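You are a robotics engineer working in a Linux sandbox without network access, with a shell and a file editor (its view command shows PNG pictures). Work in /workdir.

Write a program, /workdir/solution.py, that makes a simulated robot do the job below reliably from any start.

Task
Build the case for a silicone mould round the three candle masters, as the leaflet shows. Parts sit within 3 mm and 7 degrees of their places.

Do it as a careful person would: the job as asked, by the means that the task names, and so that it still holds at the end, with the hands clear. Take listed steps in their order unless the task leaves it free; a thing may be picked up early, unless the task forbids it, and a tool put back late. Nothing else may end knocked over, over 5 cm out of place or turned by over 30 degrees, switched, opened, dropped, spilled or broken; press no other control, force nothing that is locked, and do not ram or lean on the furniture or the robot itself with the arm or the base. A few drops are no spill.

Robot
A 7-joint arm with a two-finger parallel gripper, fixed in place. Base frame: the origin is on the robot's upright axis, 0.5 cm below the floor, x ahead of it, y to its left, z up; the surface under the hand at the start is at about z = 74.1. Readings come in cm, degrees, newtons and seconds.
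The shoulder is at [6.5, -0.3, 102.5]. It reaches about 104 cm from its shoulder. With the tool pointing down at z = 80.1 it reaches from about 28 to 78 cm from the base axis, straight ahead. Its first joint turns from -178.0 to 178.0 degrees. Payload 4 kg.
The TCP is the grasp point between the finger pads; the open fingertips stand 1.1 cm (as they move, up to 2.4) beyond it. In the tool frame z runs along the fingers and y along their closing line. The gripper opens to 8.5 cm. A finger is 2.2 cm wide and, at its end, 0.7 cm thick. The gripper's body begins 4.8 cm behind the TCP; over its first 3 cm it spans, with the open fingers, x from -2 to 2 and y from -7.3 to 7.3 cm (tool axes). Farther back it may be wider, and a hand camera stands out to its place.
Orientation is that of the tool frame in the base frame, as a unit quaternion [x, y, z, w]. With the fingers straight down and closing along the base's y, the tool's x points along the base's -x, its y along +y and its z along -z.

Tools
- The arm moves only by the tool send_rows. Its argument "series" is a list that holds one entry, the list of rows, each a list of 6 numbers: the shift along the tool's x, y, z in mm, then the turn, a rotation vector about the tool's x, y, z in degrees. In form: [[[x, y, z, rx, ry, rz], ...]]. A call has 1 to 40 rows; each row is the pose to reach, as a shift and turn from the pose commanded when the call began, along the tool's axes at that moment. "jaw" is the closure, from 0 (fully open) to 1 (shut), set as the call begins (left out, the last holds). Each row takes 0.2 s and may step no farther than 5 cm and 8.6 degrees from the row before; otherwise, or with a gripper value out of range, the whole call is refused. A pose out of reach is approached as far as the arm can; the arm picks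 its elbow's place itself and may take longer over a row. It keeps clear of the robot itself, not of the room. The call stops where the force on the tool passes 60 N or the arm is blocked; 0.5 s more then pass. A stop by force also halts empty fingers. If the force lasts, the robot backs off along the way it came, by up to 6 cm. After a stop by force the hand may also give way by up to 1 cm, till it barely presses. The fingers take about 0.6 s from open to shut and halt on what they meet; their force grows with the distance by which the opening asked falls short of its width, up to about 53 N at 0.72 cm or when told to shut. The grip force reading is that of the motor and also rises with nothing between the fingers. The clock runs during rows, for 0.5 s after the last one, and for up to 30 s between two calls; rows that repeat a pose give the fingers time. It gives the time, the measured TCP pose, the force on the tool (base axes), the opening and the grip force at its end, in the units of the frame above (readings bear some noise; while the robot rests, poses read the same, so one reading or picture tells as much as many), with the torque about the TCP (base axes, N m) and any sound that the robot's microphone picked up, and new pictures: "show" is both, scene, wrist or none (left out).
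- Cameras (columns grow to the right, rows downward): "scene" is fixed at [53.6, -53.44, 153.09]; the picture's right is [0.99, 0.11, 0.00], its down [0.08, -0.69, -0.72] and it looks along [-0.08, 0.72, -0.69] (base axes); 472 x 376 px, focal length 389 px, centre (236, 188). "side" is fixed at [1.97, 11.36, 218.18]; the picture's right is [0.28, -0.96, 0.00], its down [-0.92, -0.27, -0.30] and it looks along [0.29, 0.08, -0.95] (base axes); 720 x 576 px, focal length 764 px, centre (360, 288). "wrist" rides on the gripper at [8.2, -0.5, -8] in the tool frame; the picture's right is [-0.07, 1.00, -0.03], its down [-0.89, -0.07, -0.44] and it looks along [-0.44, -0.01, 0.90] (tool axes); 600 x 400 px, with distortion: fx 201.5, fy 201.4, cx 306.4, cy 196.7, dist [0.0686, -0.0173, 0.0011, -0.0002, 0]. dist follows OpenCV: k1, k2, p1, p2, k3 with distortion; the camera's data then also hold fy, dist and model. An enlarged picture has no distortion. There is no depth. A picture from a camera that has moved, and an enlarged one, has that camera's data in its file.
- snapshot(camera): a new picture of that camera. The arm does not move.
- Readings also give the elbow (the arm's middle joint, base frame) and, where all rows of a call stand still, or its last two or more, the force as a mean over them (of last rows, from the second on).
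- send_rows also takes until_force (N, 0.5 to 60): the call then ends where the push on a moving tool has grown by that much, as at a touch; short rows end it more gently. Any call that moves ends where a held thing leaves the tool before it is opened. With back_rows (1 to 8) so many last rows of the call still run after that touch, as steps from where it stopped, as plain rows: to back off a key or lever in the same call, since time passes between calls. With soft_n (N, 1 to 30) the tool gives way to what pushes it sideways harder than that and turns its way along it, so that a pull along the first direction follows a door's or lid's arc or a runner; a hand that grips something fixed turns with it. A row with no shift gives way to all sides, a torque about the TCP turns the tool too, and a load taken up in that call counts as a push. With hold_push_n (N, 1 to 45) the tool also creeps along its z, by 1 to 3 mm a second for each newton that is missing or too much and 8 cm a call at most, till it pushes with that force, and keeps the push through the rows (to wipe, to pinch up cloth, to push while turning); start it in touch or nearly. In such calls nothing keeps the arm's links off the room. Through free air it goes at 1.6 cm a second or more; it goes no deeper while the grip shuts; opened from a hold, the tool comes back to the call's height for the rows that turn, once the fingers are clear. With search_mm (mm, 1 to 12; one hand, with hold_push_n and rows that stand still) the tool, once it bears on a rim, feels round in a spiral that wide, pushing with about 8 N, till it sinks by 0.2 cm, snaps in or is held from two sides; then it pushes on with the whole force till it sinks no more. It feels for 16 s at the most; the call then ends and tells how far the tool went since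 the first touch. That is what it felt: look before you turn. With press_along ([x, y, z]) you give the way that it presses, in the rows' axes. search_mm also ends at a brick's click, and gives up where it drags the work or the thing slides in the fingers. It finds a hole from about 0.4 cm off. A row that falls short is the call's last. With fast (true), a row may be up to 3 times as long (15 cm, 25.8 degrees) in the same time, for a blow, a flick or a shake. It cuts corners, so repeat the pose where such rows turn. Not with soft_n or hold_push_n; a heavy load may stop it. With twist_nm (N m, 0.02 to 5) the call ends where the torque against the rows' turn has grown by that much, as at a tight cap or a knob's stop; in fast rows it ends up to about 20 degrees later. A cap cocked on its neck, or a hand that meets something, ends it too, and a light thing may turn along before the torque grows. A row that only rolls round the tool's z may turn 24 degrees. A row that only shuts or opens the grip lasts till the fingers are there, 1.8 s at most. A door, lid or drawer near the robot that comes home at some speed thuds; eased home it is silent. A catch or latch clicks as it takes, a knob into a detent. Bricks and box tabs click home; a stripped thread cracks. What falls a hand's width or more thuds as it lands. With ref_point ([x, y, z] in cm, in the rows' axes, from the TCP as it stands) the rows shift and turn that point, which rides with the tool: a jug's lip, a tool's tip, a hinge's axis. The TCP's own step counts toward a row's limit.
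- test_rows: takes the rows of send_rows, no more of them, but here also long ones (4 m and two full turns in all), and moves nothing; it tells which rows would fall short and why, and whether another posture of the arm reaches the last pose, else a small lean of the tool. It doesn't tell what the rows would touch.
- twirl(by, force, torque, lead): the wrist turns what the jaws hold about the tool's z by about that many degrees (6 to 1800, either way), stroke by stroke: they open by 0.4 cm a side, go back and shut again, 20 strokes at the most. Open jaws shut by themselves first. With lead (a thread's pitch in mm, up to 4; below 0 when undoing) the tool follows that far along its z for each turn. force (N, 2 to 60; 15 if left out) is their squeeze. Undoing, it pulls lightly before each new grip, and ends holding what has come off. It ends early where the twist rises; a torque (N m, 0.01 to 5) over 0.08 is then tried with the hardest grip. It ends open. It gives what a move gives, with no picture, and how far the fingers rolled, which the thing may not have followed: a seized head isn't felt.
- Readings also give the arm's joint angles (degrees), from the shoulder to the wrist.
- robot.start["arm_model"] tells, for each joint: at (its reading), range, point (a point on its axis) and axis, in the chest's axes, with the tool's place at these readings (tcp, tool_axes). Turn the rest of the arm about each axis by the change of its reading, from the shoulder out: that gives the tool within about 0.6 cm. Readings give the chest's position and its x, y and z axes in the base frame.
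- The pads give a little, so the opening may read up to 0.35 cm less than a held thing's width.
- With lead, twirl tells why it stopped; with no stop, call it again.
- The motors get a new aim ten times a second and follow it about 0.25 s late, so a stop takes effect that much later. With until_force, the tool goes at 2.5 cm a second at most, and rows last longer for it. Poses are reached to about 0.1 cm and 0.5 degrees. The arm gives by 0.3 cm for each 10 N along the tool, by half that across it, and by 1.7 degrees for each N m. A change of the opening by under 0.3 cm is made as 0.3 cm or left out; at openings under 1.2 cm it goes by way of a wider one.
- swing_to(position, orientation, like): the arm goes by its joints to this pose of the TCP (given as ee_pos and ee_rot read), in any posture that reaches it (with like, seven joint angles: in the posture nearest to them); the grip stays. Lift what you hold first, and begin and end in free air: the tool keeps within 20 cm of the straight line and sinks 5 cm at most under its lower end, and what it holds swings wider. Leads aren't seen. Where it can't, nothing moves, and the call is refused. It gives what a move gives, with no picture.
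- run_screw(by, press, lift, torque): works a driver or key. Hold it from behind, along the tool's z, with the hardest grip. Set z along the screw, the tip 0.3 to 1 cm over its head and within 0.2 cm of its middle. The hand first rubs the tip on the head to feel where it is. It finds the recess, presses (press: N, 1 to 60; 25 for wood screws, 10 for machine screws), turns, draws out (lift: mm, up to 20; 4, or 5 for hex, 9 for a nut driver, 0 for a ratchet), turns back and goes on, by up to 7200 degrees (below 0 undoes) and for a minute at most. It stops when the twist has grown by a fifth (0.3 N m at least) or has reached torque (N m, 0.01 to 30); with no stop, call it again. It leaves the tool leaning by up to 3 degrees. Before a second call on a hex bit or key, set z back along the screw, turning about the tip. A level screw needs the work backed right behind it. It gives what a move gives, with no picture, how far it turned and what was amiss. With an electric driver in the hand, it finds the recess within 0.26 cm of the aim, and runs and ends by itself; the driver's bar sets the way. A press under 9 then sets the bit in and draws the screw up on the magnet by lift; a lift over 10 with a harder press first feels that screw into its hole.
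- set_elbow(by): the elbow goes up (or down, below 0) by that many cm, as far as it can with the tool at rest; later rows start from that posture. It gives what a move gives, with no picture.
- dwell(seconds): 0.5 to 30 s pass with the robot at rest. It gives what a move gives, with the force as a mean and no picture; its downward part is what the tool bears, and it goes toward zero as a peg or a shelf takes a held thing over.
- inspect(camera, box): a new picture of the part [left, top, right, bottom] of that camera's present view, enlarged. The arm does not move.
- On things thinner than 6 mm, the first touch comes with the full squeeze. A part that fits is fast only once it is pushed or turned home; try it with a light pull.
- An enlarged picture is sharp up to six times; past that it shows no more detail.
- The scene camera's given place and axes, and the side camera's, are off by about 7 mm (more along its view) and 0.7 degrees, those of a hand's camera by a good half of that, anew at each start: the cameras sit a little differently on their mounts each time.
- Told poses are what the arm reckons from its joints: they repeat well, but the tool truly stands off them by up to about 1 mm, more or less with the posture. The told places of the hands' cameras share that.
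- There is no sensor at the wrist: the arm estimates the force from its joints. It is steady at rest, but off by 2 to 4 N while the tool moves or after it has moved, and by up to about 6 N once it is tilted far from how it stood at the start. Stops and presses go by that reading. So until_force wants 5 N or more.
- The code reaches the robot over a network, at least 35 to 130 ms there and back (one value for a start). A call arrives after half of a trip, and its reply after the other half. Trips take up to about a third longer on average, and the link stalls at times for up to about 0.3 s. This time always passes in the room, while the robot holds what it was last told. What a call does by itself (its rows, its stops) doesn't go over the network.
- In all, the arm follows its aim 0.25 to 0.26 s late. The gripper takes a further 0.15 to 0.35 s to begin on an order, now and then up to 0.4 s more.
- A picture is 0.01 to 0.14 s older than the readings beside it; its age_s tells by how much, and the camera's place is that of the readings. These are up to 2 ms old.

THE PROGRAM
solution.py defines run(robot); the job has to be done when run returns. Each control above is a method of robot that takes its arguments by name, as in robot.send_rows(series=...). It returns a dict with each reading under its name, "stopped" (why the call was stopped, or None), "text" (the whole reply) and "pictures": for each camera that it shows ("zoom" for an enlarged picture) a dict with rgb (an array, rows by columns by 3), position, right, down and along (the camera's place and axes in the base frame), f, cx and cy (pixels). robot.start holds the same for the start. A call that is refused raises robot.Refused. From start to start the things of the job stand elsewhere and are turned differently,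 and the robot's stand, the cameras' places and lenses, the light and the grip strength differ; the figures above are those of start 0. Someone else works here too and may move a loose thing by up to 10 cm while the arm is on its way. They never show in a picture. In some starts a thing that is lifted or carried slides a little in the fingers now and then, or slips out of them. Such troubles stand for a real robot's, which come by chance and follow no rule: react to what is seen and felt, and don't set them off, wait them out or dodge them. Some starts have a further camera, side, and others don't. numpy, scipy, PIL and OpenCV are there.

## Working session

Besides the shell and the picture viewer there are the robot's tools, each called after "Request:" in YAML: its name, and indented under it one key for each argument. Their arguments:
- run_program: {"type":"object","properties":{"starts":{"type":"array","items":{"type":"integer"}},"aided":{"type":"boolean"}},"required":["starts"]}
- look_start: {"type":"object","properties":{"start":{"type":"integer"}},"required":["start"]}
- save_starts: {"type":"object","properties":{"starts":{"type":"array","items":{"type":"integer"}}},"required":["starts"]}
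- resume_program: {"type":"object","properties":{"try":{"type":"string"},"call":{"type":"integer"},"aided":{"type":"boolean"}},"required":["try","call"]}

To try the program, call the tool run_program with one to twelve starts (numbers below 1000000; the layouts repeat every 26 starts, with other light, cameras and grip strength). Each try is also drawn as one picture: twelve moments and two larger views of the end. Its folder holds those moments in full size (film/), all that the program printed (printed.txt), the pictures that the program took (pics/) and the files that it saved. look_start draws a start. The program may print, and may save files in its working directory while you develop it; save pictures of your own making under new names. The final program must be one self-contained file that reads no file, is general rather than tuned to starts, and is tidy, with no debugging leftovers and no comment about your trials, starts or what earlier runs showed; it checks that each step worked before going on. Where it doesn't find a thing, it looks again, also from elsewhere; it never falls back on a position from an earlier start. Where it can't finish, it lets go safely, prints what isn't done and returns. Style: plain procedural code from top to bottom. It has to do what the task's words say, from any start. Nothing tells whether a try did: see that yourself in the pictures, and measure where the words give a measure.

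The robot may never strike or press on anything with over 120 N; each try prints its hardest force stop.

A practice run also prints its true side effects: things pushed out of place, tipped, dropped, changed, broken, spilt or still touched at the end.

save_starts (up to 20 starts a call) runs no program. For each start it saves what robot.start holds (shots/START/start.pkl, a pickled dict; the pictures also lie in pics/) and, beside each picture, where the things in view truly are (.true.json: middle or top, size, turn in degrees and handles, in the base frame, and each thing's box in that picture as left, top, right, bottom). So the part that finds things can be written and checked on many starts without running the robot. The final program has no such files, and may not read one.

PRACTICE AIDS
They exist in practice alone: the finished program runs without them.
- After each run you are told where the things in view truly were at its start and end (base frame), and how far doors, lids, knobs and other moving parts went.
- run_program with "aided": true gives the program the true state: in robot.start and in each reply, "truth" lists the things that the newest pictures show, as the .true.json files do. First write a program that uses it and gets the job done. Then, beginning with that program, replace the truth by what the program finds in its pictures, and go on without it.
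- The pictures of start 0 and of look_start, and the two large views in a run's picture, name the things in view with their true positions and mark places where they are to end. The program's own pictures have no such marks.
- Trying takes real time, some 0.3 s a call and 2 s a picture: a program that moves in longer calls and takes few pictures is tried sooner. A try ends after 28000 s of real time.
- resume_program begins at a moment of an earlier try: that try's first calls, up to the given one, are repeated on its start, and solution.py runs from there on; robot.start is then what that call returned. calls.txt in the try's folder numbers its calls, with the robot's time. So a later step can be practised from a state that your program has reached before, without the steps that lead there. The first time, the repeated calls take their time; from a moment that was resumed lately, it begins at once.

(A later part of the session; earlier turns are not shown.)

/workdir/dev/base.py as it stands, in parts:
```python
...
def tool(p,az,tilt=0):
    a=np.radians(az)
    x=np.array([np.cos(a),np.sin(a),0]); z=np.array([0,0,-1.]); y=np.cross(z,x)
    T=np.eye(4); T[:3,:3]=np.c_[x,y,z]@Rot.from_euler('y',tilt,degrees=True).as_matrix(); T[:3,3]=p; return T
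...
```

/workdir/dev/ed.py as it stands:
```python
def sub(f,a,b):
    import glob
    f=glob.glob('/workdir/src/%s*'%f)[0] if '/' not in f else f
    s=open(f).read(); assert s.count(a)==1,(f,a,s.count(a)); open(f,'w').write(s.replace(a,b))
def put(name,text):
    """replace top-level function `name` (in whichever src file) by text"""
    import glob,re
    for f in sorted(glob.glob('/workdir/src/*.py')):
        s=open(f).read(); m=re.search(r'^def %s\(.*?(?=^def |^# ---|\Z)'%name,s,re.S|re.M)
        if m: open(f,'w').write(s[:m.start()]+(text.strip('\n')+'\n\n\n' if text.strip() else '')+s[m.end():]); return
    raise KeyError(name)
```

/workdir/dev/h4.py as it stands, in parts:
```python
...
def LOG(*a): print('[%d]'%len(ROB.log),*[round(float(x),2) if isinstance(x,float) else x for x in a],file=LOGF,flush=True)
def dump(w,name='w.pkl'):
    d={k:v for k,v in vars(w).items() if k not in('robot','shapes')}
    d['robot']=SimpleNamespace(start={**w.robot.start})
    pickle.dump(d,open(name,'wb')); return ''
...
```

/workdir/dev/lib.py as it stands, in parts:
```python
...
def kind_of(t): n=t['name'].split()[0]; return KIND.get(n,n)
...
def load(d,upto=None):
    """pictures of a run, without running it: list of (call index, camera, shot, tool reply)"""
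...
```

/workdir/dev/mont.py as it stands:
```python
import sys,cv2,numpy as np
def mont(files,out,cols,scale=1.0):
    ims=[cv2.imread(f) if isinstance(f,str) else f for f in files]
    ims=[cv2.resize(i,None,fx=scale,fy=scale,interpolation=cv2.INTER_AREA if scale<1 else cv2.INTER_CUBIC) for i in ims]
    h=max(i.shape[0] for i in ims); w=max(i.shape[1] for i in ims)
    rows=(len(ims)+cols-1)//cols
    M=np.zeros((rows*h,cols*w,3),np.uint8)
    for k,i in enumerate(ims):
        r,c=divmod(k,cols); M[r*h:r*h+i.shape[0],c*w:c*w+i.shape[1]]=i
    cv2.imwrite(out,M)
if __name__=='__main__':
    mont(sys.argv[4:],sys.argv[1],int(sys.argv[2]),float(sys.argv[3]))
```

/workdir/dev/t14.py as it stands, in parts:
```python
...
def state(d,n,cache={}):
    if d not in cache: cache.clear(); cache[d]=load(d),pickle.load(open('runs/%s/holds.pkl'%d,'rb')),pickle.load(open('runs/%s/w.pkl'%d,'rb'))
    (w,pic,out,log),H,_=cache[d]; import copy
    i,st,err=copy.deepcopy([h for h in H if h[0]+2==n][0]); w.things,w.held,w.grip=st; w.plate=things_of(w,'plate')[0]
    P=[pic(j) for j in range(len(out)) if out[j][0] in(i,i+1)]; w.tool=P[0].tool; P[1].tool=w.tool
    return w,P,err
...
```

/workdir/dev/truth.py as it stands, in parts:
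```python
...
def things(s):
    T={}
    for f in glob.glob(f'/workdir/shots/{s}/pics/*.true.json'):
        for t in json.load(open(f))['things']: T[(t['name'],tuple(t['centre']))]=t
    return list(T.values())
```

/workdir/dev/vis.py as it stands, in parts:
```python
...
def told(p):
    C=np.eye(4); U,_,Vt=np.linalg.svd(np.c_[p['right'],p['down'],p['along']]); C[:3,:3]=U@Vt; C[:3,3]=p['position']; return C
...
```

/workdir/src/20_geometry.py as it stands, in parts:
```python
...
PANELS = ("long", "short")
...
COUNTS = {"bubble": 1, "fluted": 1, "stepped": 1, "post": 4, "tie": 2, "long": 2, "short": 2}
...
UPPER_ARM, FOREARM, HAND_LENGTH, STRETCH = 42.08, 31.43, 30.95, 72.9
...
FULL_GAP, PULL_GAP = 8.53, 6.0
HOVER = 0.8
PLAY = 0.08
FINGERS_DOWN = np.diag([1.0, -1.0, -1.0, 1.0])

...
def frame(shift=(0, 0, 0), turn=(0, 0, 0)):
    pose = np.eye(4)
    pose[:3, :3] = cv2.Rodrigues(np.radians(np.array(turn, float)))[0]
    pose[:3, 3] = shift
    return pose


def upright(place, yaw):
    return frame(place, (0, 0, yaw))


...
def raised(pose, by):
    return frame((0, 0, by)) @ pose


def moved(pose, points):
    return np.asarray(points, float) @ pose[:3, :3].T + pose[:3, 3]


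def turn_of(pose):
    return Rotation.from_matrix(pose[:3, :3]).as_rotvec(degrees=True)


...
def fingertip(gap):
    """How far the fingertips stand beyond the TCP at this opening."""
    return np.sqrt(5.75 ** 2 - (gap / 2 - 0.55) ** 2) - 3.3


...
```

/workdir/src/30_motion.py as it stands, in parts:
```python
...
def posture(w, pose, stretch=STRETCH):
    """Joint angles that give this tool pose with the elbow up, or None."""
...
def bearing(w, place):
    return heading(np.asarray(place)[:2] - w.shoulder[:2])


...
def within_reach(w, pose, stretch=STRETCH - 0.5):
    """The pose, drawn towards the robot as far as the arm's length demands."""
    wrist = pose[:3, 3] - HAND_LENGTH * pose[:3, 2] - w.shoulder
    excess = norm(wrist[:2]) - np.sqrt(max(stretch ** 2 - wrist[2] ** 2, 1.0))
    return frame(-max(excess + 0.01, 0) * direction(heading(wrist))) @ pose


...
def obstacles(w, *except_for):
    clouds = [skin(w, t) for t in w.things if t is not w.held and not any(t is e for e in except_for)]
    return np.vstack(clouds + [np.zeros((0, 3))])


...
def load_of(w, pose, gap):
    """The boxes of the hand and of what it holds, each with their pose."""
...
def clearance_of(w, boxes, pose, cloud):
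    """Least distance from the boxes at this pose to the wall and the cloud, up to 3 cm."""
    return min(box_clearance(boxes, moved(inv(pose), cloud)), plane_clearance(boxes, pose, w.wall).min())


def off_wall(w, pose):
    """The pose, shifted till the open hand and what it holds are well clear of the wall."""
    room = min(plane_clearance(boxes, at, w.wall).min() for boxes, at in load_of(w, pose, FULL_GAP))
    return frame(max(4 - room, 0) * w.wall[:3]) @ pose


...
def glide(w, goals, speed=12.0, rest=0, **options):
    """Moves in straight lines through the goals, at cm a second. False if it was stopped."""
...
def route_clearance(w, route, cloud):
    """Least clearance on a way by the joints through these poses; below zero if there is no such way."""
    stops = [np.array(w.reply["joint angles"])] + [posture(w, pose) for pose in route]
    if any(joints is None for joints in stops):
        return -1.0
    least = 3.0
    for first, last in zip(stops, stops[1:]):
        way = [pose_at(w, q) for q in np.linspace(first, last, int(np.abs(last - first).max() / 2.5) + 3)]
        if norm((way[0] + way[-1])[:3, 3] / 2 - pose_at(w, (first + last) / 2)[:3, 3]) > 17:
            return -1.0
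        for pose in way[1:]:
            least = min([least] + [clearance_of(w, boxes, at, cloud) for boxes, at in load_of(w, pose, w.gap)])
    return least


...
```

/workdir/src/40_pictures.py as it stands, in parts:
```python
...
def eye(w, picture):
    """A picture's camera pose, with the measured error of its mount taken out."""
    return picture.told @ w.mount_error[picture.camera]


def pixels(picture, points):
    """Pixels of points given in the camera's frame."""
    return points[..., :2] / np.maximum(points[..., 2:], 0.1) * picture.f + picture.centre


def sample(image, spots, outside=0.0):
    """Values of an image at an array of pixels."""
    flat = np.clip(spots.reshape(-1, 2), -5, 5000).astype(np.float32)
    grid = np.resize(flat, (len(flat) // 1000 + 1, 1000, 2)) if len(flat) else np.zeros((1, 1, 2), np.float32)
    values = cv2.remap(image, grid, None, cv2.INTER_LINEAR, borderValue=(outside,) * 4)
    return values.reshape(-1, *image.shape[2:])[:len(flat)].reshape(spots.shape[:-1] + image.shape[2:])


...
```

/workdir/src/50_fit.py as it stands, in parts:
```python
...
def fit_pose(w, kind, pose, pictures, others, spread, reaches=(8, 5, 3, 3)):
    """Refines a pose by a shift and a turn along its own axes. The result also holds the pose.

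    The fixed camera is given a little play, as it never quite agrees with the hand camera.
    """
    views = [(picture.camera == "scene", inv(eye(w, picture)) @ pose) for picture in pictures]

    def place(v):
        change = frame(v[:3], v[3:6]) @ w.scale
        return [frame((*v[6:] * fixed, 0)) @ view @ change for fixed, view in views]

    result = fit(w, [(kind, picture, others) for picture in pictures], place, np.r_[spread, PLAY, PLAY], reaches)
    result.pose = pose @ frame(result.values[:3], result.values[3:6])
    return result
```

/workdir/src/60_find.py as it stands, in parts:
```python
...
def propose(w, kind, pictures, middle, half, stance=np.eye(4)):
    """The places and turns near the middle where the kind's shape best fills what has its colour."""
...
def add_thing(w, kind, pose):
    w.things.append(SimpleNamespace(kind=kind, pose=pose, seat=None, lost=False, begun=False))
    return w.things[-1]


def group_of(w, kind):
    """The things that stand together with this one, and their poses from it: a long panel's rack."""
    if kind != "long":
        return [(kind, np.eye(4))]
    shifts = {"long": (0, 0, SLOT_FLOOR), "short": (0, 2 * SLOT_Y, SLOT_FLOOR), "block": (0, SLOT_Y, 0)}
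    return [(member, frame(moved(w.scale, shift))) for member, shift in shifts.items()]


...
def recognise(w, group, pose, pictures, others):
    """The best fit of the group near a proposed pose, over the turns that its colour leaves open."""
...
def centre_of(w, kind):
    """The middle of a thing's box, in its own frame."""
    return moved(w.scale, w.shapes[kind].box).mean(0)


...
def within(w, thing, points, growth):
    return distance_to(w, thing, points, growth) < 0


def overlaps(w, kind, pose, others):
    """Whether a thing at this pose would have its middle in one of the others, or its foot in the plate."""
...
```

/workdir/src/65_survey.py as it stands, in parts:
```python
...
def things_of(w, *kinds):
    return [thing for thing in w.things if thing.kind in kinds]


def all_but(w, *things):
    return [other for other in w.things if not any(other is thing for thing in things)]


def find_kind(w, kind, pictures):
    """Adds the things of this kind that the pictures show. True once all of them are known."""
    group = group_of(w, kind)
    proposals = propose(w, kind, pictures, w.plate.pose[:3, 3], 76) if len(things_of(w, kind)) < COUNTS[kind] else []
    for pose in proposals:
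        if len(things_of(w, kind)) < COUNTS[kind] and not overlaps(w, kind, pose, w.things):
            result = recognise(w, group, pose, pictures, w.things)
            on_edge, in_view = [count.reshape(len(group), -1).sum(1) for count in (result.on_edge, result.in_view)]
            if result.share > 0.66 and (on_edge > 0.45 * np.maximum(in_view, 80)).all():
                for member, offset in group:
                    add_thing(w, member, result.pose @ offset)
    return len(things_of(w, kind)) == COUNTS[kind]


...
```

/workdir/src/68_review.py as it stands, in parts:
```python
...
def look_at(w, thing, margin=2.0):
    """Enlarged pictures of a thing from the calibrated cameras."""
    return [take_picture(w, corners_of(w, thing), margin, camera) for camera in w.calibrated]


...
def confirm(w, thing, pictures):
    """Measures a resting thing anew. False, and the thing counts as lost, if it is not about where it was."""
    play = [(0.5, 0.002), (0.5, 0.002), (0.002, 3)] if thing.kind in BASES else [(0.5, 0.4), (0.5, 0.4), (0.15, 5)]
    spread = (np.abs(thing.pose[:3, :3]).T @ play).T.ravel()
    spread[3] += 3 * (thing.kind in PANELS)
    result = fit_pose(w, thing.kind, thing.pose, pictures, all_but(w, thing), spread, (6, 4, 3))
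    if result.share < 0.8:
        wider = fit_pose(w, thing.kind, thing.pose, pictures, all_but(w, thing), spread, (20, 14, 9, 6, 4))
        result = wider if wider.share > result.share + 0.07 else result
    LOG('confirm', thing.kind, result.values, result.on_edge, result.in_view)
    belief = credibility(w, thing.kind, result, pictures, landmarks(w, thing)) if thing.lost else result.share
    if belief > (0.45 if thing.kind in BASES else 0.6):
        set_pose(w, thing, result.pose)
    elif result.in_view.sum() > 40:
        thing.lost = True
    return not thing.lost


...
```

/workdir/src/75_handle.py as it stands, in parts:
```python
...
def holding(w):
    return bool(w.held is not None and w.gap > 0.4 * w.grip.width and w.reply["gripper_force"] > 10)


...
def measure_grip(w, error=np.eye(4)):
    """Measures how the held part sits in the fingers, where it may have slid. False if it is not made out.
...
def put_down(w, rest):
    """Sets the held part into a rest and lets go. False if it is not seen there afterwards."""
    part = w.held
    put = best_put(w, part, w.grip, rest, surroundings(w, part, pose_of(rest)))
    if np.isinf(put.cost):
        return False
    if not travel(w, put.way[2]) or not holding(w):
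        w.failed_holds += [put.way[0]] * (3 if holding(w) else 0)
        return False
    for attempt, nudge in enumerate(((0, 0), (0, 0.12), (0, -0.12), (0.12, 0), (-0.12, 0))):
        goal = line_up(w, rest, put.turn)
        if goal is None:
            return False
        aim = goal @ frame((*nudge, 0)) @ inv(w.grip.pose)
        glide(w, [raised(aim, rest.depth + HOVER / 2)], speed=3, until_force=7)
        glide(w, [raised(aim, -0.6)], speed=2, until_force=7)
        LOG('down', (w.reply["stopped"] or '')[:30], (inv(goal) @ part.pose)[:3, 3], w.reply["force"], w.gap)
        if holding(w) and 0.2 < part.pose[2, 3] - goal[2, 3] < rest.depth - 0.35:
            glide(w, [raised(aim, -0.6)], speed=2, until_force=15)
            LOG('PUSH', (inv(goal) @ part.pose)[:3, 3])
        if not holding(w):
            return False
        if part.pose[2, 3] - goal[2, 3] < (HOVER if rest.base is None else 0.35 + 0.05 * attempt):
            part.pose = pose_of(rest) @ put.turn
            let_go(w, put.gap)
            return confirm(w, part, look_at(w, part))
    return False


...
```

```bash
cd /workdir && cat > dev/t17.py <<'E'
import pickle,numpy as np,sys
np.set_printoptions(precision=2,suppress=True,linewidth=200)
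R=pickle.load(open('/tmp/ra.pkl','rb'))+pickle.load(open('/tmp/rb.pkl','rb'))
G={'master':lambda r:r[2] in('bubble','fluted','stepped'),'post':lambda r:r[2]=='post','tie':lambda r:r[2]=='tie','panel face':lambda r:r[2] in('long','short') and r[4]>=.3,'panel edge':lambda r:r[2] in('long','short') and r[4]<.3}
for g,f in G.items():
  for hover in (False,True):
    A=np.array([r[5] for r in R if f(r) and r[3]==hover]); print(g,'hover' if hover else 'pick',len(A))
    for k in range(A.shape[1]): print('   ',k,'rms',np.sqrt((A[:,k]**2).mean(0)),'max',np.abs(A[:,k]).max(0))
E
python3 dev/t17.py
```

```text
master pick 49
    0 rms [0.08 0.06 0.17 0.26] max [0.22 0.14 1.   0.59]
    1 rms [0.09 0.06 0.06 0.77] max [0.3  0.14 0.17 2.43]
    2 rms [0.08 0.06 0.06 0.72] max [0.29 0.14 0.13 2.14]
    3 rms [0.07 0.06 0.05 1.13] max [0.26 0.13 0.13 5.88]
master hover 51
    0 rms [0.08 0.05 0.1  0.78] max [0.22 0.12 0.42 1.96]
    1 rms [0.06 0.05 0.05 0.8 ] max [0.18 0.12 0.13 2.3 ]
    2 rms [0.06 0.05 0.05 0.78] max [0.18 0.12 0.14 1.97]
    3 rms [0.06 0.05 0.05 0.77] max [0.16 0.12 0.13 1.98]
post pick 65
    0 rms [0.06 0.05 0.14 0.25] max [0.12 0.11 1.   0.64]
    1 rms [0.11 0.05 0.07 1.87] max [ 0.62  0.12  0.21 12.92]
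    2 rms [0.07 0.05 0.06 0.85] max [0.34 0.12 0.22 5.47]
    3 rms [0.06 0.05 0.06 0.67] max [0.16 0.13 0.17 4.66]
post hover 72
    0 rms [0.09 0.06 0.1  0.98] max [0.44 0.14 0.35 5.74]
    1 rms [0.1  0.06 0.06 0.67] max [0.44 0.14 0.22 2.93]
    2 rms [0.09 0.06 0.06 0.66] max [0.43 0.14 0.22 2.93]
    3 rms [0.09 0.06 0.06 0.64] max [0.43 0.14 0.22 2.91]
tie pick 26
    0 rms [0.08 0.05 0.14 0.41] max [0.31 0.12 0.35 1.76]
    1 rms [0.08 0.05 0.14 1.15] max [0.19 0.1  0.37 4.36]
    2 rms [0.07 0.05 0.11 0.65] max [0.19 0.1  0.22 2.03]
    3 rms [0.06 0.06 0.15 0.94] max [0.13 0.14 0.44 3.37]
tie hover 26
    0 rms [0.08 0.07 0.09 0.74] max [0.17 0.13 0.24 1.87]
    1 rms [0.07 0.06 0.1  0.65] max [0.14 0.12 0.25 1.83]
    2 rms [0.07 0.06 0.11 0.76] max [0.15 0.11 0.25 2.57]
    3 rms [0.07 0.07 0.12 0.8 ] max [0.14 0.11 0.35 2.73]
panel face pick 38
    0 rms [0.08 0.05 0.13 0.29] max [0.2  0.12 0.3  0.54]
    1 rms [0.06 0.05 0.08 0.4 ] max [0.14 0.11 0.2  1.05]
    2 rms [0.06 0.05 0.1  0.38] max [0.15 0.11 0.23 1.04]
    3 rms [0.06 0.05 0.11 0.35] max [0.17 0.11 0.28 1.05]
panel face hover 52
    0 rms [0.13 0.05 0.25 2.31] max [ 0.75  0.14  0.73 11.67]
    1 rms [0.07 0.05 0.08 0.42] max [0.19 0.13 0.18 1.07]
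    2 rms [0.06 0.05 0.09 0.42] max [0.18 0.13 0.24 1.26]
    3 rms [0.07 0.05 0.11 0.38] max [0.17 0.13 0.31 1.19]
panel edge pick 27
    0 rms [0.31 0.06 0.34 1.91] max [1.07 0.1  0.89 9.66]
    1 rms [0.18 0.06 0.28 2.66] max [ 0.8   0.17  0.82 11.44]
    2 rms [0.11 0.06 0.19 1.18] max [0.28 0.14 0.68 5.31]
    3 rms [0.13 0.05 0.14 0.44] max [0.5  0.12 0.34 0.75]
panel edge hover 38
    0 rms [0.22 0.1  0.45 3.04] max [ 0.92  0.23  1.72 10.81]
    1 rms [0.24 0.1  0.49 3.26] max [ 0.94  0.22  1.72 11.04]
    2 rms [0.22 0.1  0.48 3.27] max [ 0.94  0.22  1.72 10.97]
    3 rms [0.22 0.1  0.48 3.24] max [ 0.94  0.23  1.72 10.96]
```

```bash
cd /workdir && python3 -c "
import pickle,numpy as np
np.set_printoptions(precision=2,suppress=True,linewidth=200)
R=pickle.load(open('/tmp/ra.pkl','rb'))+pickle.load(open('/tmp/rb.pkl','rb'))
for r in R:
    a=r[5][3]
    if max(abs(a[:3]))>.3 or abs(a[3])>2.5: print(r[0],r[1],r[2],r[3],round(r[4],2),r[5][0],a)
"; python3 dev/t14.py 027_start233 266 340
```

```text
027_start217 206 post True 0.11 [-0.44  0.03 -0.23 -2.93] [-0.43  0.03 -0.22 -2.91]
027_start217 324 short True 0.11 [ 0.03  0.15  0.06 -2.73] [ 0.03  0.15  0.06 -2.79]
027_start222 301 short True 0.34 [-0.02 -0.01 -0.38  0.29] [-0.02 -0.01 -0.31  0.23]
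027_start222 315 short True 0.13 [ 0.11  0.04 -0.51 -1.78] [ 0.12  0.02 -0.5  -1.52]
027_start222 375 short True 0.13 [-0.17  0.06 -0.21 -2.9 ] [ 0.    0.04 -0.98 -1.7 ]
027_start225 108 stepped False 0.45 [-0.06 -0.03 -0.08  0.5 ] [-0.15 -0.02 -0.09  2.73]
027_start227 357 tie True 0.04 [-0.02  0.01 -0.06  0.11] [-0.06  0.03 -0.35  2.73]
027_start228 130 post False 0.27 [ 0.07  0.03 -0.14  0.23] [ 0.16  0.13 -0.17  4.66]
025_start221 86 fluted False 0.09 [ 0.05 -0.08 -0.06  0.03] [-0.11 -0.04 -0.06  5.88]
027_start230 218 long False 0.26 [ 1.07 -0.02  0.11  0.4 ] [ 0.5  -0.06 -0.09  0.45]
027_start232 226 long True 0.12 [-0.08  0.04 -0.89 -5.78] [-0.08  0.02 -0.88 -5.75]
027_start232 287 short False 0.12 [-0.26  0.07 -0.36 -0.46] [-0.27  0.02 -0.34 -0.24]
027_start232 338 tie False 0.06 [-0.05 -0.05 -0.06  0.05] [ 0.1  -0.14 -0.44  3.37]
027_start233 266 long True 0.01 [0.25 0.13 0.32 0.4 ] [ 0.94  0.14  0.41 10.96]
027_start233 270 long True 0.0 [  0.92   0.1   -0.19 -10.81] [ 0.67  0.15 -0.93 -9.58]
027_start233 274 long True 0.0 [ 0.68  0.16 -0.87 -9.88] [ 0.43  0.18 -1.59 -8.7 ]
027_start233 278 long True 0.0 [ 0.41  0.19 -1.72 -7.88] [ 0.35  0.23 -1.72 -7.62]
```

View /workdir/pics/m1.png

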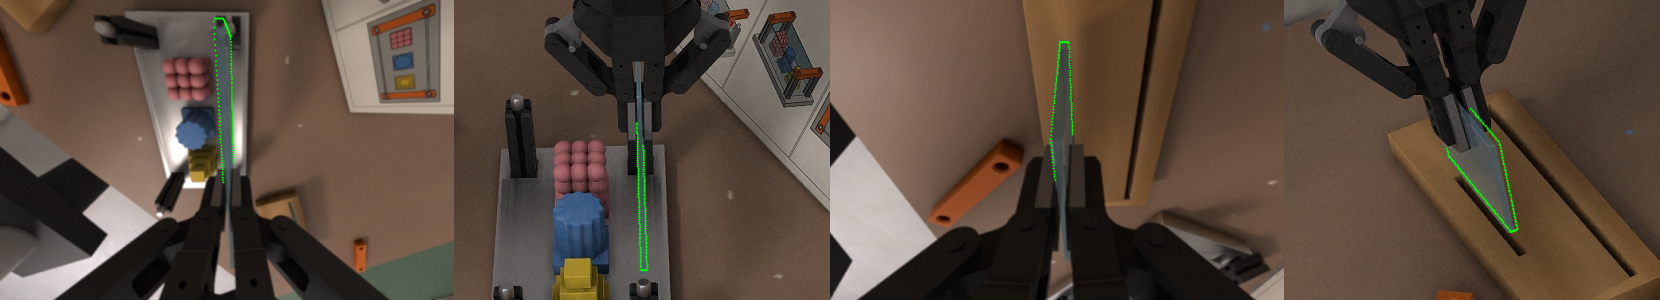

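```bash
cd /workdir && cat > dev/t18.py <<'E'
# held parts: merit and error of each trial of measure_grip
from t14 import *
import lib,copy
def truth_of(log,n,part):
    T=[t for i in (n-2,n-1) for t in log[i][2].get('truth') or [] if kind_of(t)==part.kind]
    c=moved(part.pose,centre_of(W,part.kind)); T=[t for t in T if norm(t['centre']-c)<3]
    return T[0] if T else None
rows=[]; lib.PLAY=.05; fp=lib.fit_pose
for d in sorted(sum([glob.glob('runs/%s*'%r) for r in sys.argv[2:]],[])):
    d=d[5:]
    try: H=pickle.load(open('runs/%s/holds.pkl'%d,'rb'))
    except Exception: continue
    log=pickle.load(open('runs/%s/log.pkl'%d,'rb'))[1]
    for n in [h[0]+2 for h in H][:36]:
        w,P,err=state(d,n); W=w; part=w.held; part.pose=w.tool@w.grip.pose; t=truth_of(log,n,part)
        if t is None: continue
        c=centre_of(w,part.kind); ray=moved(part.pose,c)-P[1].told[:3,3]; face=abs(ray@part.pose[:3,1])/norm(ray)
        def e(pose):
            pose=inv(err)@pose; v=pose[:3,:3].T@(moved(pose,c)-t['centre']); return [*v,np.degrees(np.arccos(min(1,abs(pose[2,2]))))-min(t['tilt'],180-t['tilt'])]
        out=[[0,0]+e(part.pose)]
        def f(*a):
            r=fp(*a); out.append([r.on_edge.sum()/(r.in_view.sum()+10),r.in_view.sum()]+e(r.pose)); return r
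        lib.fit_pose=f; lib.LOG=lambda *a:0; Q=list(P); lib.look_at=lambda *a:Q; measure_grip(w,err)
        rows.append((d,n,part.kind,not np.allclose(err,np.eye(4)),face,np.array(out)))
pickle.dump(rows,open(sys.argv[1],'wb')); print(len(rows))
E
export OMP_NUM_THREADS=1 OPENBLAS_NUM_THREADS=1
python3 dev/t18.py /tmp/ra.pkl 027_start21 027_start22 025_start20 & python3 dev/t18.py /tmp/rb.pkl 027_start23 025_start22 025_start21; wait
python3 -c "
import pickle,numpy as np
np.set_printoptions(precision=2,suppress=True,linewidth=200)
R=pickle.load(open('/tmp/ra.pkl','rb'))+pickle.load(open('/tmp/rb.pkl','rb'))
for r in sorted(R,key=lambda r:r[5][2:,0].max()-r[5][1,0]):
    A=r[5]; k=2+A[2:,0].argmax(); bad=lambda a:max(np.abs(a[2:5]).max()/.25,abs(a[5])/2)
    if (A[k,0]>A[1,0]+.04 and bad(A[k])>1) or bad(A[1])>1: print(r[0][-3:],r[1],r[2],int(r[3]),'%.2f'%r[4],'T %.2f e%.1f  L%d %.2f e%.1f  first %.2f e%.1f'%(A[1,0],bad(A[1]),k,A[k,0],bad(A[k]),A[2,0],bad(A[2])))
"
```

```text
253
357
222 301 short 1 0.34 T 0.90 e1.0  L2 0.86 e0.2  first 0.86 e0.2
217 206 post 1 0.11 T 0.80 e1.7  L3 0.76 e0.7  first 0.75 e0.8
232 226 long 1 0.12 T 0.82 e3.5  L2 0.80 e2.6  first 0.80 e2.6
211 336 tie 1 0.59 T 0.90 e3.4  L2 0.89 e1.9  first 0.89 e1.9
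233 86 fluted 0 0.85 T 0.72 e1.1  L2 0.71 e1.3  first 0.71 e1.3
211 340 tie 1 0.59 T 0.86 e1.9  L2 0.86 e1.4  first 0.86 e1.4
233 278 long 1 0.00 T 0.83 e6.9  L2 0.83 e6.8  first 0.83 e6.8
208 283 short 0 0.58 T 0.94 e1.0  L2 0.96 e0.7  first 0.96 e0.7
217 324 short 1 0.11 T 0.79 e1.4  L3 0.81 e0.9  first 0.80 e0.7
214 330 long 0 0.19 T 0.94 e1.3  L2 0.96 e0.4  first 0.96 e0.4
215 174 post 1 0.54 T 0.77 e1.4  L8 0.80 e5.1  first 0.80 e1.3
233 344 short 1 0.24 T 0.79 e1.4  L7 0.83 e1.4  first 0.79 e0.8
233 266 long 1 0.01 T 0.77 e1.3  L2 0.81 e5.5  first 0.81 e5.5
233 318 short 0 0.25 T 0.83 e1.2  L2 0.87 e0.7  first 0.87 e0.7
214 199 post 0 0.17 T 0.72 e0.4  L10 0.76 e3.2  first 0.72 e3.1
212 182 post 1 0.78 T 0.78 e0.4  L4 0.83 e2.1  first 0.76 e0.2
222 296 short 0 0.14 T 0.87 e1.2  L2 0.92 e0.3  first 0.92 e0.3
211 130 post 0 0.54 T 0.73 e0.3  L4 0.78 e1.9  first 0.75 e0.5
223 108 fluted 0 0.40 T 0.72 e0.3  L9 0.77 e1.6  first 0.74 e0.2
233 274 long 1 0.00 T 0.81 e4.8  L2 0.86 e6.5  first 0.86 e6.5
215 170 post 1 0.53 T 0.76 e0.4  L2 0.82 e1.3  first 0.82 e1.3
215 116 stepped 0 0.59 T 0.65 e0.3  L4 0.71 e2.1  first 0.69 e0.4
233 270 long 1 0.00 T 0.78 e5.2  L2 0.84 e4.8  first 0.84 e4.8
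211 108 stepped 0 0.63 T 0.68 e0.3  L6 0.74 e1.2  first 0.72 e0.7
223 328 tie 0 0.30 T 0.84 e1.4  L2 0.91 e0.9  first 0.91 e0.9
232 287 short 0 0.12 T 0.87 e1.4  L2 0.94 e0.3  first 0.94 e0.3
222 307 short 1 0.13 T 0.86 e2.6  L2 0.93 e0.5  first 0.93 e0.5
215 139 post 0 0.05 T 0.73 e0.6  L2 0.81 e1.2  first 0.81 e1.2
222 315 short 1 0.13 T 0.82 e2.0  L2 0.91 e0.3  first 0.91 e0.3
232 220 long 0 0.04 T 0.73 e4.0  L2 0.82 e2.4  first 0.82 e2.4
230 218 long 0 0.26 T 0.86 e4.4  L2 0.95 e0.5  first 0.95 e0.5
215 300 short 1 0.44 T 0.75 e2.5  L2 0.85 e0.6  first 0.85 e0.6
222 375 short 1 0.13 T 0.82 e1.3  L2 0.92 e3.3  first 0.92 e3.3
215 285 long 1 0.62 T 0.71 e1.4  L2 0.82 e0.5  first 0.82 e0.5
225 108 stepped 0 0.45 T 0.50 e0.3  L3 0.60 e1.1  first 0.59 e0.8
228 135 post 1 0.33 T 0.75 e2.8  L3 0.86 e0.4  first 0.64 e2.6
214 127 fluted 0 0.38 T 0.62 e0.5  L10 0.74 e1.4  first 0.72 e0.6
222 342 short 1 0.35 T 0.75 e2.9  L2 0.87 e0.2  first 0.87 e0.2
231 369 tie 1 0.14 T 0.78 e0.4  L2 0.89 e1.0  first 0.89 e1.0
230 201 post 1 0.58 T 0.69 e1.3  L2 0.82 e0.4  first 0.82 e0.4
233 189 post 1 0.75 T 0.64 e1.9  L2 0.81 e0.4  first 0.81 e0.4
211 307 tie 0 0.23 T 0.67 e0.3  L2 0.85 e1.1  first 0.85 e1.1
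222 348 short 1 0.13 T 0.72 e3.2  L2 0.91 e0.8  first 0.91 e0.8
233 181 post 0 0.39 T 0.69 e4.0  L2 0.89 e0.7  first 0.89 e0.7
211 330 tie 0 0.64 T 0.53 e8.7  L10 0.72 e2.5  first 0.51 e11.0
222 400 short 0 0.14 T 0.70 e2.5  L2 0.90 e0.2  first 0.90 e0.2
232 292 short 1 0.78 T 0.72 e1.6  L2 0.92 e0.4  first 0.92 e0.4
222 337 short 0 0.14 T 0.72 e3.1  L2 0.93 e0.3  first 0.93 e0.3
217 176 post 1 0.68 T 0.68 e1.3  L2 0.89 e0.2  first 0.89 e0.2
217 202 post 1 0.11 T 0.66 e1.2  L2 0.90 e1.1  first 0.90 e1.1
222 370 short 0 0.15 T 0.63 e2.8  L2 0.87 e0.3  first 0.87 e0.3
215 230 long 1 0.67 T 0.68 e2.1  L2 0.92 e0.2  first 0.92 e0.2
222 406 short 1 0.34 T 0.59 e5.8  L2 0.89 e0.6  first 0.89 e0.6
222 379 short 1 0.13 T 0.62 e4.0  L4 0.93 e0.5  first 0.65 e4.4
222 252 long 1 0.79 T 0.59 e2.2  L2 0.91 e0.3  first 0.91 e0.3
208 288 short 1 0.52 T 0.60 e3.5  L2 0.95 e0.4  first 0.95 e0.4
231 362 tie 0 0.60 T 0.46 e1.2  L10 0.80 e1.7  first 0.77 e0.4
214 81 bubble 0 0.13 T 0.54 e2.1  L2 0.90 e0.3  first 0.90 e0.3
233 323 short 1 0.78 T 0.56 e1.1  L2 0.94 e0.7  first 0.94 e0.7
233 362 short 0 0.27 T 0.39 e4.8  L3 0.83 e0.5  first 0.78 e0.9
229 92 fluted 1 0.24 T 0.34 e1.6  L2 0.78 e0.5  first 0.78 e0.5
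217 78 bubble 0 0.70 T 0.48 e1.3  L2 0.92 e0.2  first 0.92 e0.2
217 103 bubble 0 0.70 T 0.47 e4.3  L2 0.93 e0.2  first 0.93 e0.2
233 334 short 1 0.78 T 0.35 e5.3  L2 0.94 e0.5  first 0.94 e0.5
```

```bash
cd /workdir && cat > dev/t19.py <<'E'
# confirm before a pick: drift against truth for several PLAY
from lib import *
import lib,re,copy
rows=[]; lib.LOG=lambda *a:0
for d in sorted(sum([glob.glob('runs/%s*'%r) for r in sys.argv[2:]],[])):
    try: W0=pickle.load(open(d+'/w0.pkl','rb'))
    except Exception: continue
    w,pic,out,log=load(d); vars(w).update(W0); w.held=None
    for l in open(d+'/log.txt'):
        m=re.match(r'\[(\d+)\] confirm (long|short)',l)
        if not m: continue
        n,kind=int(m[1]),m[2]
        if log[n-3][0]!='swing_to' or log[n-4][0]=='inspect' and log[n-5][0]=='swing_to': continue
        P=[pic(j) for j in range(len(out)) if out[j][0] in(n-2,n-1)]
        if len(P)<2: continue
        part=min(things_of(w,kind),key=lambda t:norm(t.pose[:2,3]-w.tool[:2,3])); c=centre_of(w,kind); p0=part.pose
        T=[t for i in (n-2,n-1) for t in log[i][2].get('truth') or [] if kind_of(t)==kind and norm(t['centre']-moved(p0,c))<1]
        if not T: continue
        ray=moved(p0,c)-P[1].told[:3,3]; face=abs(ray@p0[:3,1])/norm(ray); e=lambda p:p[:3,:3].T@(moved(p,c)-T[0]['centre']); o=[e(p0)]
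        for pl in(.0005,.05,.1):
            lib.PLAY=pl; confirm(w,part,P); o.append(e(part.pose)); part.pose=p0; part.lost=False
        rows.append((d,n,face,np.array(o)))
pickle.dump(rows,open(sys.argv[1],'wb'))
E
export OMP_NUM_THREADS=1 OPENBLAS_NUM_THREADS=1
python3 dev/t19.py /tmp/ca.pkl 027_start21 027_start22 025_start20 & python3 dev/t19.py /tmp/cb.pkl 027_start23 025_start22 025_start21; wait
python3 -c "
import pickle,numpy as np
np.set_printoptions(precision=2,suppress=True,linewidth=200)
R=pickle.load(open('/tmp/ca.pkl','rb'))+pickle.load(open('/tmp/cb.pkl','rb'))
for lo,hi in((0,.3),(.3,1)):
    A=np.array([r[3] for r in R if lo<=r[2]<hi]); print(lo,len(A))
    for k in range(4): print('  ',k,A[:,k].mean(0),np.sqrt((A[:,k]**2).mean(0)),np.abs(A[:,k]).max(0))
"
```

```text
0 33
   0 [ 0.02  0.02 -0.11] [0.11 0.12 0.16] [0.35 0.39 0.74]
   1 [ 0.05  0.03 -0.23] [0.11 0.07 0.28] [0.34 0.28 0.79]
   2 [-0.    0.03 -0.17] [0.08 0.06 0.22] [0.32 0.22 0.8 ]
   3 [-0.    0.03 -0.15] [0.08 0.06 0.19] [0.34 0.21 0.71]
0.3 52
   0 [-0.03  0.   -0.09] [0.06 0.11 0.12] [0.14 0.4  0.23]
   1 [-0.02  0.   -0.08] [0.08 0.06 0.13] [0.24 0.14 0.3 ]
   2 [-0.02  0.   -0.08] [0.06 0.05 0.12] [0.14 0.13 0.23]
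   3 [-0.02  0.01 -0.1 ] [0.06 0.05 0.13] [0.13 0.13 0.25]
```

```bash
cd /workdir && python3 - <<'E'
import sys; sys.path.insert(0,'dev')
from ed import *
sub('20','HOVER = 0.8\nPLAY = 0.08\n','HOVER = 0.8\n')
sub('50','np.r_[spread, PLAY, PLAY]','np.r_[spread, 0.06, 0.06]')
sub('68','(0.15, 5)]','(0.05, 5)]')
put('measure_grip','''
def show_face(w):
    """Rolls the hand where the fixed camera sees a held panel edge-on, as the hand camera does. Gives the way back."""
    sight = w.aim[:3, 3] - w.robot.start["pictures"]["scene"]["position"]
    if w.grip.width > 1 or abs(w.aim[:3, 1] @ sight) > 0.33 * norm(sight):
        return []
    start, cloud = w.aim, obstacles(w)
    for up, roll in product((1.5, 3.5), (15, -15, 25, -25, 35, -35, 50, -50, 70, -70)):
        way = [within_reach(w, raised(start, up), STRETCH) @ frame(turn=(0, 0, k * roll / 4)) for k in range(5)]
        if abs(way[-1][:3, 1] @ sight) > 0.4 * norm(sight) and all(
                posture(w, pose) is not None and load_clearance(w, pose, cloud) > 1 for pose in way[1:]):
            glide(w, [way[0], way[-1]], until_force=10)
            return [way[0], start]
    return []


def measure_grip(w, error=np.eye(4)):
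    """Measures how the held part sits in the fingers, where it may have slid. False if it is not made out.

    The error is how far off the hand sees the things on the table.
    """
    part, best = w.held, None
    way_back = show_face(w)
    pictures = look_at(w, part)
    for picture in pictures[1:]:
        picture.told = error @ picture.told
    across = np.abs(w.grip.pose[1, :3]).round()
    square = abs(w.gap + 0.05 - w.grip.width) < 0.12
    loose = np.r_[0.6 - 0.54 * across, 1 + 4 * np.maximum(across, not square)]
    trials = [(0, 0, (0.06,) * 3 + (0.5,) * 3, (8, 5, 4))]
    trials += [(*slide, loose, (32, 22, 15, 10, 7, 5, 4)) for slide in product((0, 0.6, 1.4, 2.4), (0, 10, -10))]
    pads = w.tool @ frame((0, 0, fingertip(w.gap) - 0.8))
    for sag, pivot, spread, reaches in trials:
        guess = raised(pads @ frame(turn=(0, pivot, 0)) @ inv(pads) @ w.tool @ w.grip.pose, -sag)
        result = fit_pose(w, part.kind, guess, pictures, all_but(w, part), spread, reaches)
        turned = norm(turn_of(inv(w.tool @ w.grip.pose) @ result.pose))
        result.merit = result.on_edge.sum() / (result.in_view.sum() + 10) - min(turned, 6) / 100
        if best is None or result.merit > best.merit + 0.03:
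            best = result
        if best.merit > 0.8 and spread is loose:
            break
    d = inv(w.tool @ w.grip.pose) @ best.pose; LOG('hold', 'SLID' if norm(d[:3, 3]) > .25 else '', d[:3, 3], turn_of(d), best.on_edge, best.in_view, 'rolled' if way_back else '')
    if best.merit > 0.45:
        w.grip.pose, part.pose = inv(w.tool) @ best.pose, best.pose
    if way_back and holding(w):
        glide(w, way_back[:1], until_force=10)
    return best.merit > 0.45 and holding(w)
''')
E
sed -n '/^def line_up/,/^def slide_along/p' src/75_handle.py | head -5
```

```text
def line_up(w, rest, turn):
    """Brings the held part right over its rest. Gives the part's pose in the rest, or None."""
    goal = pose_of(rest) @ turn
    for _ in range(5):
        hover = raised(goal, rest.depth + HOVER) @ inv(w.grip.pose)
```

```bash
cd /workdir && python3 - <<'E'
import sys; sys.path.insert(0,'dev')
from ed import *
put('show_face','''
def show_face(w):
    """Rolls the hand where both cameras see a held panel edge-on. Gives the pose to roll back to, or None."""
    sight = w.aim[:3, 3] - w.robot.start["pictures"]["scene"]["position"]
    if w.grip.width > 1 or abs(w.aim[:3, 1] @ sight) > 0.33 * norm(sight):
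        return None
    cloud = obstacles(w)
    for up, roll in product((1.5, 3.5), (15, -15, 25, -25, 35, -35, 50, -50, 70, -70)):
        way = [within_reach(w, raised(w.aim, up), STRETCH) @ frame(turn=(0, 0, k * roll / 4)) for k in range(5)]
        if abs(way[-1][:3, 1] @ sight) > 0.4 * norm(sight) and all(
                posture(w, pose) is not None and load_clearance(w, pose, cloud) > 1 for pose in way[1:]):
            glide(w, [way[0], way[-1]], until_force=10)
            return way[0]
    return None
''')
sub('75','''    way_back = show_face(w)
''','''    unrolled = show_face(w)
''')
sub('75',"'rolled' if way_back else ''","'rolled' if unrolled is not None else ''")
sub('75','''    if way_back and holding(w):
        glide(w, way_back[:1], until_force=10)
''','''    if unrolled is not None and holding(w):
        glide(w, [unrolled], until_force=10)
''')
sub('30','''def off_wall(w, pose):''','''def load_clearance(w, pose, cloud):
    return min(clearance_of(w, boxes, at, cloud) for boxes, at in load_of(w, pose, w.gap))


def off_wall(w, pose):''')
sub('30','''        for pose in way[1:]:
            least = min([least] + [clearance_of(w, boxes, at, cloud) for boxes, at in load_of(w, pose, w.gap)])
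''','''        least = min(least, *[load_clearance(w, pose, cloud) for pose in way[1:]])
''')
sub('75','''    for attempt, nudge in enumerate(((0, 0), (0, 0.12), (0, -0.12), (0.12, 0), (-0.12, 0))):
''','''    for attempt, nudge in enumerate(((0, 0), (0, 0.12), (0, -0.12), (0.12, 0), (-0.12, 0), (0, 0.26), (0, -0.26))):
''')
sub('75','''0.2 < part.pose[2, 3] - goal[2, 3] < rest.depth - 0.35:''','''0.2 < part.pose[2, 3] - goal[2, 3] < min(rest.depth - 0.35, 0.7 * rest.depth):''')
sub('75','''(HOVER if rest.base is None else 0.35 + 0.05 * attempt)''','''(HOVER if rest.base is None else 0.35 + 0.05 * min(attempt, 4))''')
put('find_kind','''
def stands_free(w, kind, pose):
    """Whether a thing at this pose would cut into none of the known things."""
    surface = moved(pose @ w.scale, w.shapes[kind].skin)
    return not any(within(w, thing, surface, -0.3).sum() > 2 for thing in w.things)


def find_kind(w, kind, pictures):
    """Adds the things of this kind that the pictures show. True once all of them are known."""
    group, lacking = group_of(w, kind), COUNTS[kind] - len(things_of(w, kind))
    poses = propose(w, kind, pictures, w.plate.pose[:3, 3], 76) if lacking else []
    poses = [pose for pose in poses if not overlaps(w, kind, pose, w.things)]
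    results = [recognise(w, group, pose, pictures, w.things) for pose in poses[:6 * lacking]]
    for result in sorted(results, key=lambda result: -result.share):
        on_edge, in_view = [count.reshape(len(group), -1).sum(1) for count in (result.on_edge, result.in_view)]
        if (len(things_of(w, kind)) < COUNTS[kind] and result.share > 0.66
                and (on_edge > 0.45 * np.maximum(in_view, 80)).all()
                and all(stands_free(w, member, result.pose @ offset) for member, offset in group)):
            for member, offset in group:
                add_thing(w, member, result.pose @ offset)
    return len(things_of(w, kind)) == COUNTS[kind]
''')
E
cat > dev/t20.py <<'E'
# offline survey on logged runs, against the true places of the layout
from lib import *
import lib,re,json
lib.LOG=lambda *a:0
for d in sorted(sum([glob.glob('runs/%s*'%r) for r in sys.argv[1:]],[])):
    try: W0=pickle.load(open(d+'/w0.pkl','rb'))
    except Exception: continue
    w,pic,out,log=load(d); vars(w).update(W0); w.held=None; L=open(d+'/log.txt').read()
    a=int(re.findall(r'\[(\d+)\] touch',L)[-1]); b=int(re.findall(r'\[(\d+)\] wall',L)[0])
    P=[pic(j) for j in range(len(out)) if a<out[j][0]<b]
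    T=[t for i in range(a,b) if not isinstance(log[i][2],str) for t in log[i][2].get('truth') or []]
    old=w.things; w.things=[w.plate,w.leaflet]; t0=time.time(); R={}; rec=recognise
    def spy(w,group,*a):
        r=rec(w,group,*a); R.setdefault(group[0][0],[]).append(r); return r
    lib.recognise=spy
    ok=[find_kind(w,k,P) for k in COUNTS if k!='short']; lib.recognise=rec
    def err(k,pose): return min([norm(moved(pose,centre_of(w,k))[:2]-t['centre'][:2]) for t in T if kind_of(t)==k]+[99])
    s=''
    for k,rs in R.items():
        good=[(round(r.share,2),i) for i,r in enumerate(rs) if any(t.kind==k and norm((t.pose-r.pose)[:2,3])<1e-6 for t in w.things)]
        s+=' %s %.2f@%d/%.2f'%(k[:2],min([g[0] for g in good]+[9]),max([g[1] for g in good]+[-1]),max([r.share for r in rs if err(k,r.pose)>1]+[0]))
    print(d[-3:],'' if all(ok) else ok,'maxerr %.2f'%max(err(t.kind,t.pose) for t in w.things[2:]),s,'%.0fs'%(time.time()-t0),flush=True)
E
export OMP_NUM_THREADS=1 OPENBLAS_NUM_THREADS=1
python3 dev/t20.py 027 > /tmp/a.txt 2>&1 & python3 dev/t20.py 025 > /tmp/b.txt 2>&1; wait; cat /tmp/a.txt /tmp/b.txt
```

```text
215 [True, True, True, True, True, False] maxerr 0.16  bu 0.87@0/0.00 fl 0.80@0/0.00 st 0.85@0/0.57 po 0.74@3/0.46 ti 0.99@1/0.00 lo 0.91@0/0.23 6s
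217 [True, True, True, True, True, False] maxerr 0.33  bu 0.80@0/0.00 fl 0.83@0/0.00 st 0.85@0/0.00 po 0.76@3/0.39 ti 0.94@1/0.00 lo 0.89@0/0.56 6s
222  maxerr 0.12  bu 0.88@0/0.00 fl 0.84@0/0.00 st 0.84@0/0.00 po 0.78@8/0.48 ti 0.85@1/0.00 lo 0.90@1/0.55 6s
225  maxerr 0.11  bu 0.88@0/0.00 fl 0.81@0/0.00 st 0.83@0/0.00 po 0.83@3/0.57 ti 0.86@1/0.00 lo 0.90@1/0.59 6s
226  maxerr 0.18  bu 0.79@0/0.00 fl 0.86@0/0.00 st 0.96@0/0.00 po 0.89@3/0.00 ti 0.84@1/0.00 lo 0.89@1/0.51 6s
227  maxerr 0.13  bu 0.80@0/0.00 fl 0.81@0/0.00 st 0.81@0/0.00 po 0.83@3/0.51 ti 0.81@1/0.00 lo 0.92@2/0.31 6s
228  maxerr 0.11  bu 0.84@0/0.00 fl 0.83@0/0.00 st 0.89@0/0.46 po 0.70@3/0.56 ti 0.94@1/0.00 lo 0.88@1/0.52 7s
229  maxerr 1.26  bu 0.89@0/0.00 fl 0.80@0/0.00 st 0.89@0/0.49 po 0.76@3/0.47 ti 0.78@1/0.00 lo 0.67@8/0.67 6s
230  maxerr 1.13  bu 0.89@0/0.00 fl 0.78@0/0.00 st 0.78@0/0.00 po 0.83@3/0.66 ti 0.85@1/0.00 lo 0.79@1/0.79 6s
231 [True, True, True, True, True, False] maxerr 0.13  bu 0.81@0/0.00 fl 0.85@0/0.00 st 0.88@0/0.00 po 0.79@3/0.46 ti 0.99@1/0.00 lo 0.96@0/0.61 7s
232  maxerr 1.04  bu 0.88@0/0.00 fl 0.89@0/0.00 st 0.88@0/0.00 po 0.88@3/0.42 ti 0.95@1/0.00 lo 0.74@4/0.74 6s
233  maxerr 1.03  bu 0.78@0/0.00 fl 0.80@0/0.00 st 0.94@0/0.00 po 0.73@3/0.44 ti 0.90@1/0.00 lo 0.76@9/0.76 6s
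208 [True, True, True, True, True, False] maxerr 16.12  bu 0.82@0/0.00 fl 0.91@0/0.00 st 0.90@0/0.41 po 0.85@3/0.40 ti 0.76@4/0.76 lo 0.97@1/0.53 6s
210 [True, True, True, True, True, False] maxerr 0.46  bu 0.83@0/0.00 fl 0.86@0/0.00 st 0.70@0/0.00 po 0.75@3/0.62 ti 0.96@1/0.00 lo 0.88@0/0.25 6s
211  maxerr 0.13  bu 0.86@0/0.00 fl 0.83@0/0.00 st 0.81@0/0.00 po 0.79@3/0.36 ti 0.94@1/0.00 lo 0.86@1/0.46 6s
212  maxerr 0.21  bu 0.89@0/0.00 fl 0.73@0/0.00 st 0.84@0/0.00 po 0.81@3/0.00 ti 0.76@1/0.00 lo 0.88@1/0.46 6s
214 [True, True, True, True, True, False] maxerr 0.14  bu 0.83@0/0.00 fl 0.81@0/0.00 st 0.87@0/0.00 po 0.88@3/0.41 ti 0.87@1/0.00 lo 0.92@0/0.51 6s
215  maxerr 0.15  bu 0.87@0/0.00 fl 0.78@0/0.00 st 0.80@0/0.57 po 0.77@3/0.51 ti 0.97@1/0.00 lo 0.87@1/0.27 6s
219  maxerr 0.17  bu 0.84@0/0.00 fl 0.85@0/0.00 st 0.69@0/0.00 po 0.85@3/0.40 ti 0.71@1/0.00 lo 0.88@7/0.45 6s
220  maxerr 0.11  bu 0.83@0/0.00 fl 0.82@0/0.00 st 0.80@0/0.58 po 0.81@4/0.49 ti 0.95@1/0.47 lo 0.94@1/0.51 7s
221  maxerr 0.11  bu 0.79@0/0.00 fl 0.90@0/0.00 st 0.88@0/0.00 po 0.90@3/0.39 ti 0.93@1/0.00 lo 0.94@1/0.22 6s
223  maxerr 0.16  bu 0.84@0/0.00 fl 0.84@0/0.00 st 0.75@0/0.00 po 0.83@3/0.57 ti 0.86@1/0.00 lo 0.88@10/0.42 7s
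224 [True, True, True, True, True, False] maxerr 0.24  bu 0.85@0/0.00 fl 0.80@0/0.00 st 0.87@0/0.00 po 0.85@3/0.46 ti 0.76@1/0.00 lo 0.93@0/0.46 7s
```

```bash
cd /workdir && cat > dev/t21.py <<'E'
# racks in the first survey pass: why missed
from lib import *
import lib,re,json
lib.LOG=lambda *a:0; ims=[]
for d in sorted(sum([glob.glob('runs/%s*'%r) for r in sys.argv[1:]],[])):
    W0=pickle.load(open(d+'/w0.pkl','rb'))
    w,pic,out,log=load(d); vars(w).update(W0); w.held=None; L=open(d+'/log.txt').read()
    a=int(re.findall(r'\[(\d+)\] touch',L)[-1]); b=int(re.findall(r'\[(\d+)\] wall',L)[0])
    P=[pic(j) for j in range(len(out)) if a<out[j][0]<b]
    T={tuple(np.round(t['centre'])):t for i in range(a,b+30) if not isinstance(log[i][2],str) for t in log[i][2].get('truth') or [] if kind_of(t)=='long'}
    w.things=[t for t in w.things if t.kind not in PANELS+('block',)]; poses=propose(w,'long',P,w.plate.pose[:3,3],76)
    for t in T.values():
        tp=upright([*t['centre'][:2],w.plate.pose[2,3]],t['yaw']); k=min(range(len(poses)),key=lambda k:norm((poses[k]-tp)[:2,3])); e=inv(tp)@poses[k]
        r0=recognise(w,group_of(w,'long'),tp,P,w.things); r=recognise(w,group_of(w,'long'),poses[k],P,w.things)
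        n=[p for p in P if sample(p.free,pixels(p,moved(inv(eye(w,p)),[t['centre']])))[0]>.5]
        if r.share<.85: print(d[-3:],'side %.0f r %.0f'%(bearing(w,t['centre'])-w.ahead,norm((t['centre']-w.shoulder)[:2])),'views',len(n),'prop',k,e[:2,3],'%.0f'%((turn_of(e)[2]+90)%180-90),'share %.2f from truth %.2f'%(r.share,r0.share),(inv(tp)@r.pose)[:2,3])
E
python3 dev/t21.py 027_start21 027_start229 027_start23 025_start20 025_start210 025_start214 025_start224
```

```text
214 side 38 r 63 views 3 prop 10 [-54.55 -16.18] 15 share 0.50 from truth 0.91 [-54.64 -15.96]
224 side 18 r 71 views 3 prop 8 [-47.77 -25.72] 29 share 0.38 from truth 0.93 [-47.71 -25.37]
229 side 14 r 62 views 3 prop 8 [ 1.71 -0.02] 1 share 0.67 from truth 0.97 [1.26 0.02]
230 side 34 r 62 views 4 prop 1 [ 1.44 -0.28] 0 share 0.79 from truth 0.95 [ 1.05 -0.11]
231 side 13 r 72 views 4 prop 9 [-48.53 -23.95] 20 share 0.42 from truth 0.97 [-48.81 -23.71]
232 side 37 r 60 views 3 prop 4 [ 1.77 -0.07] 0 share 0.74 from truth 0.94 [1.03 0.12]
```

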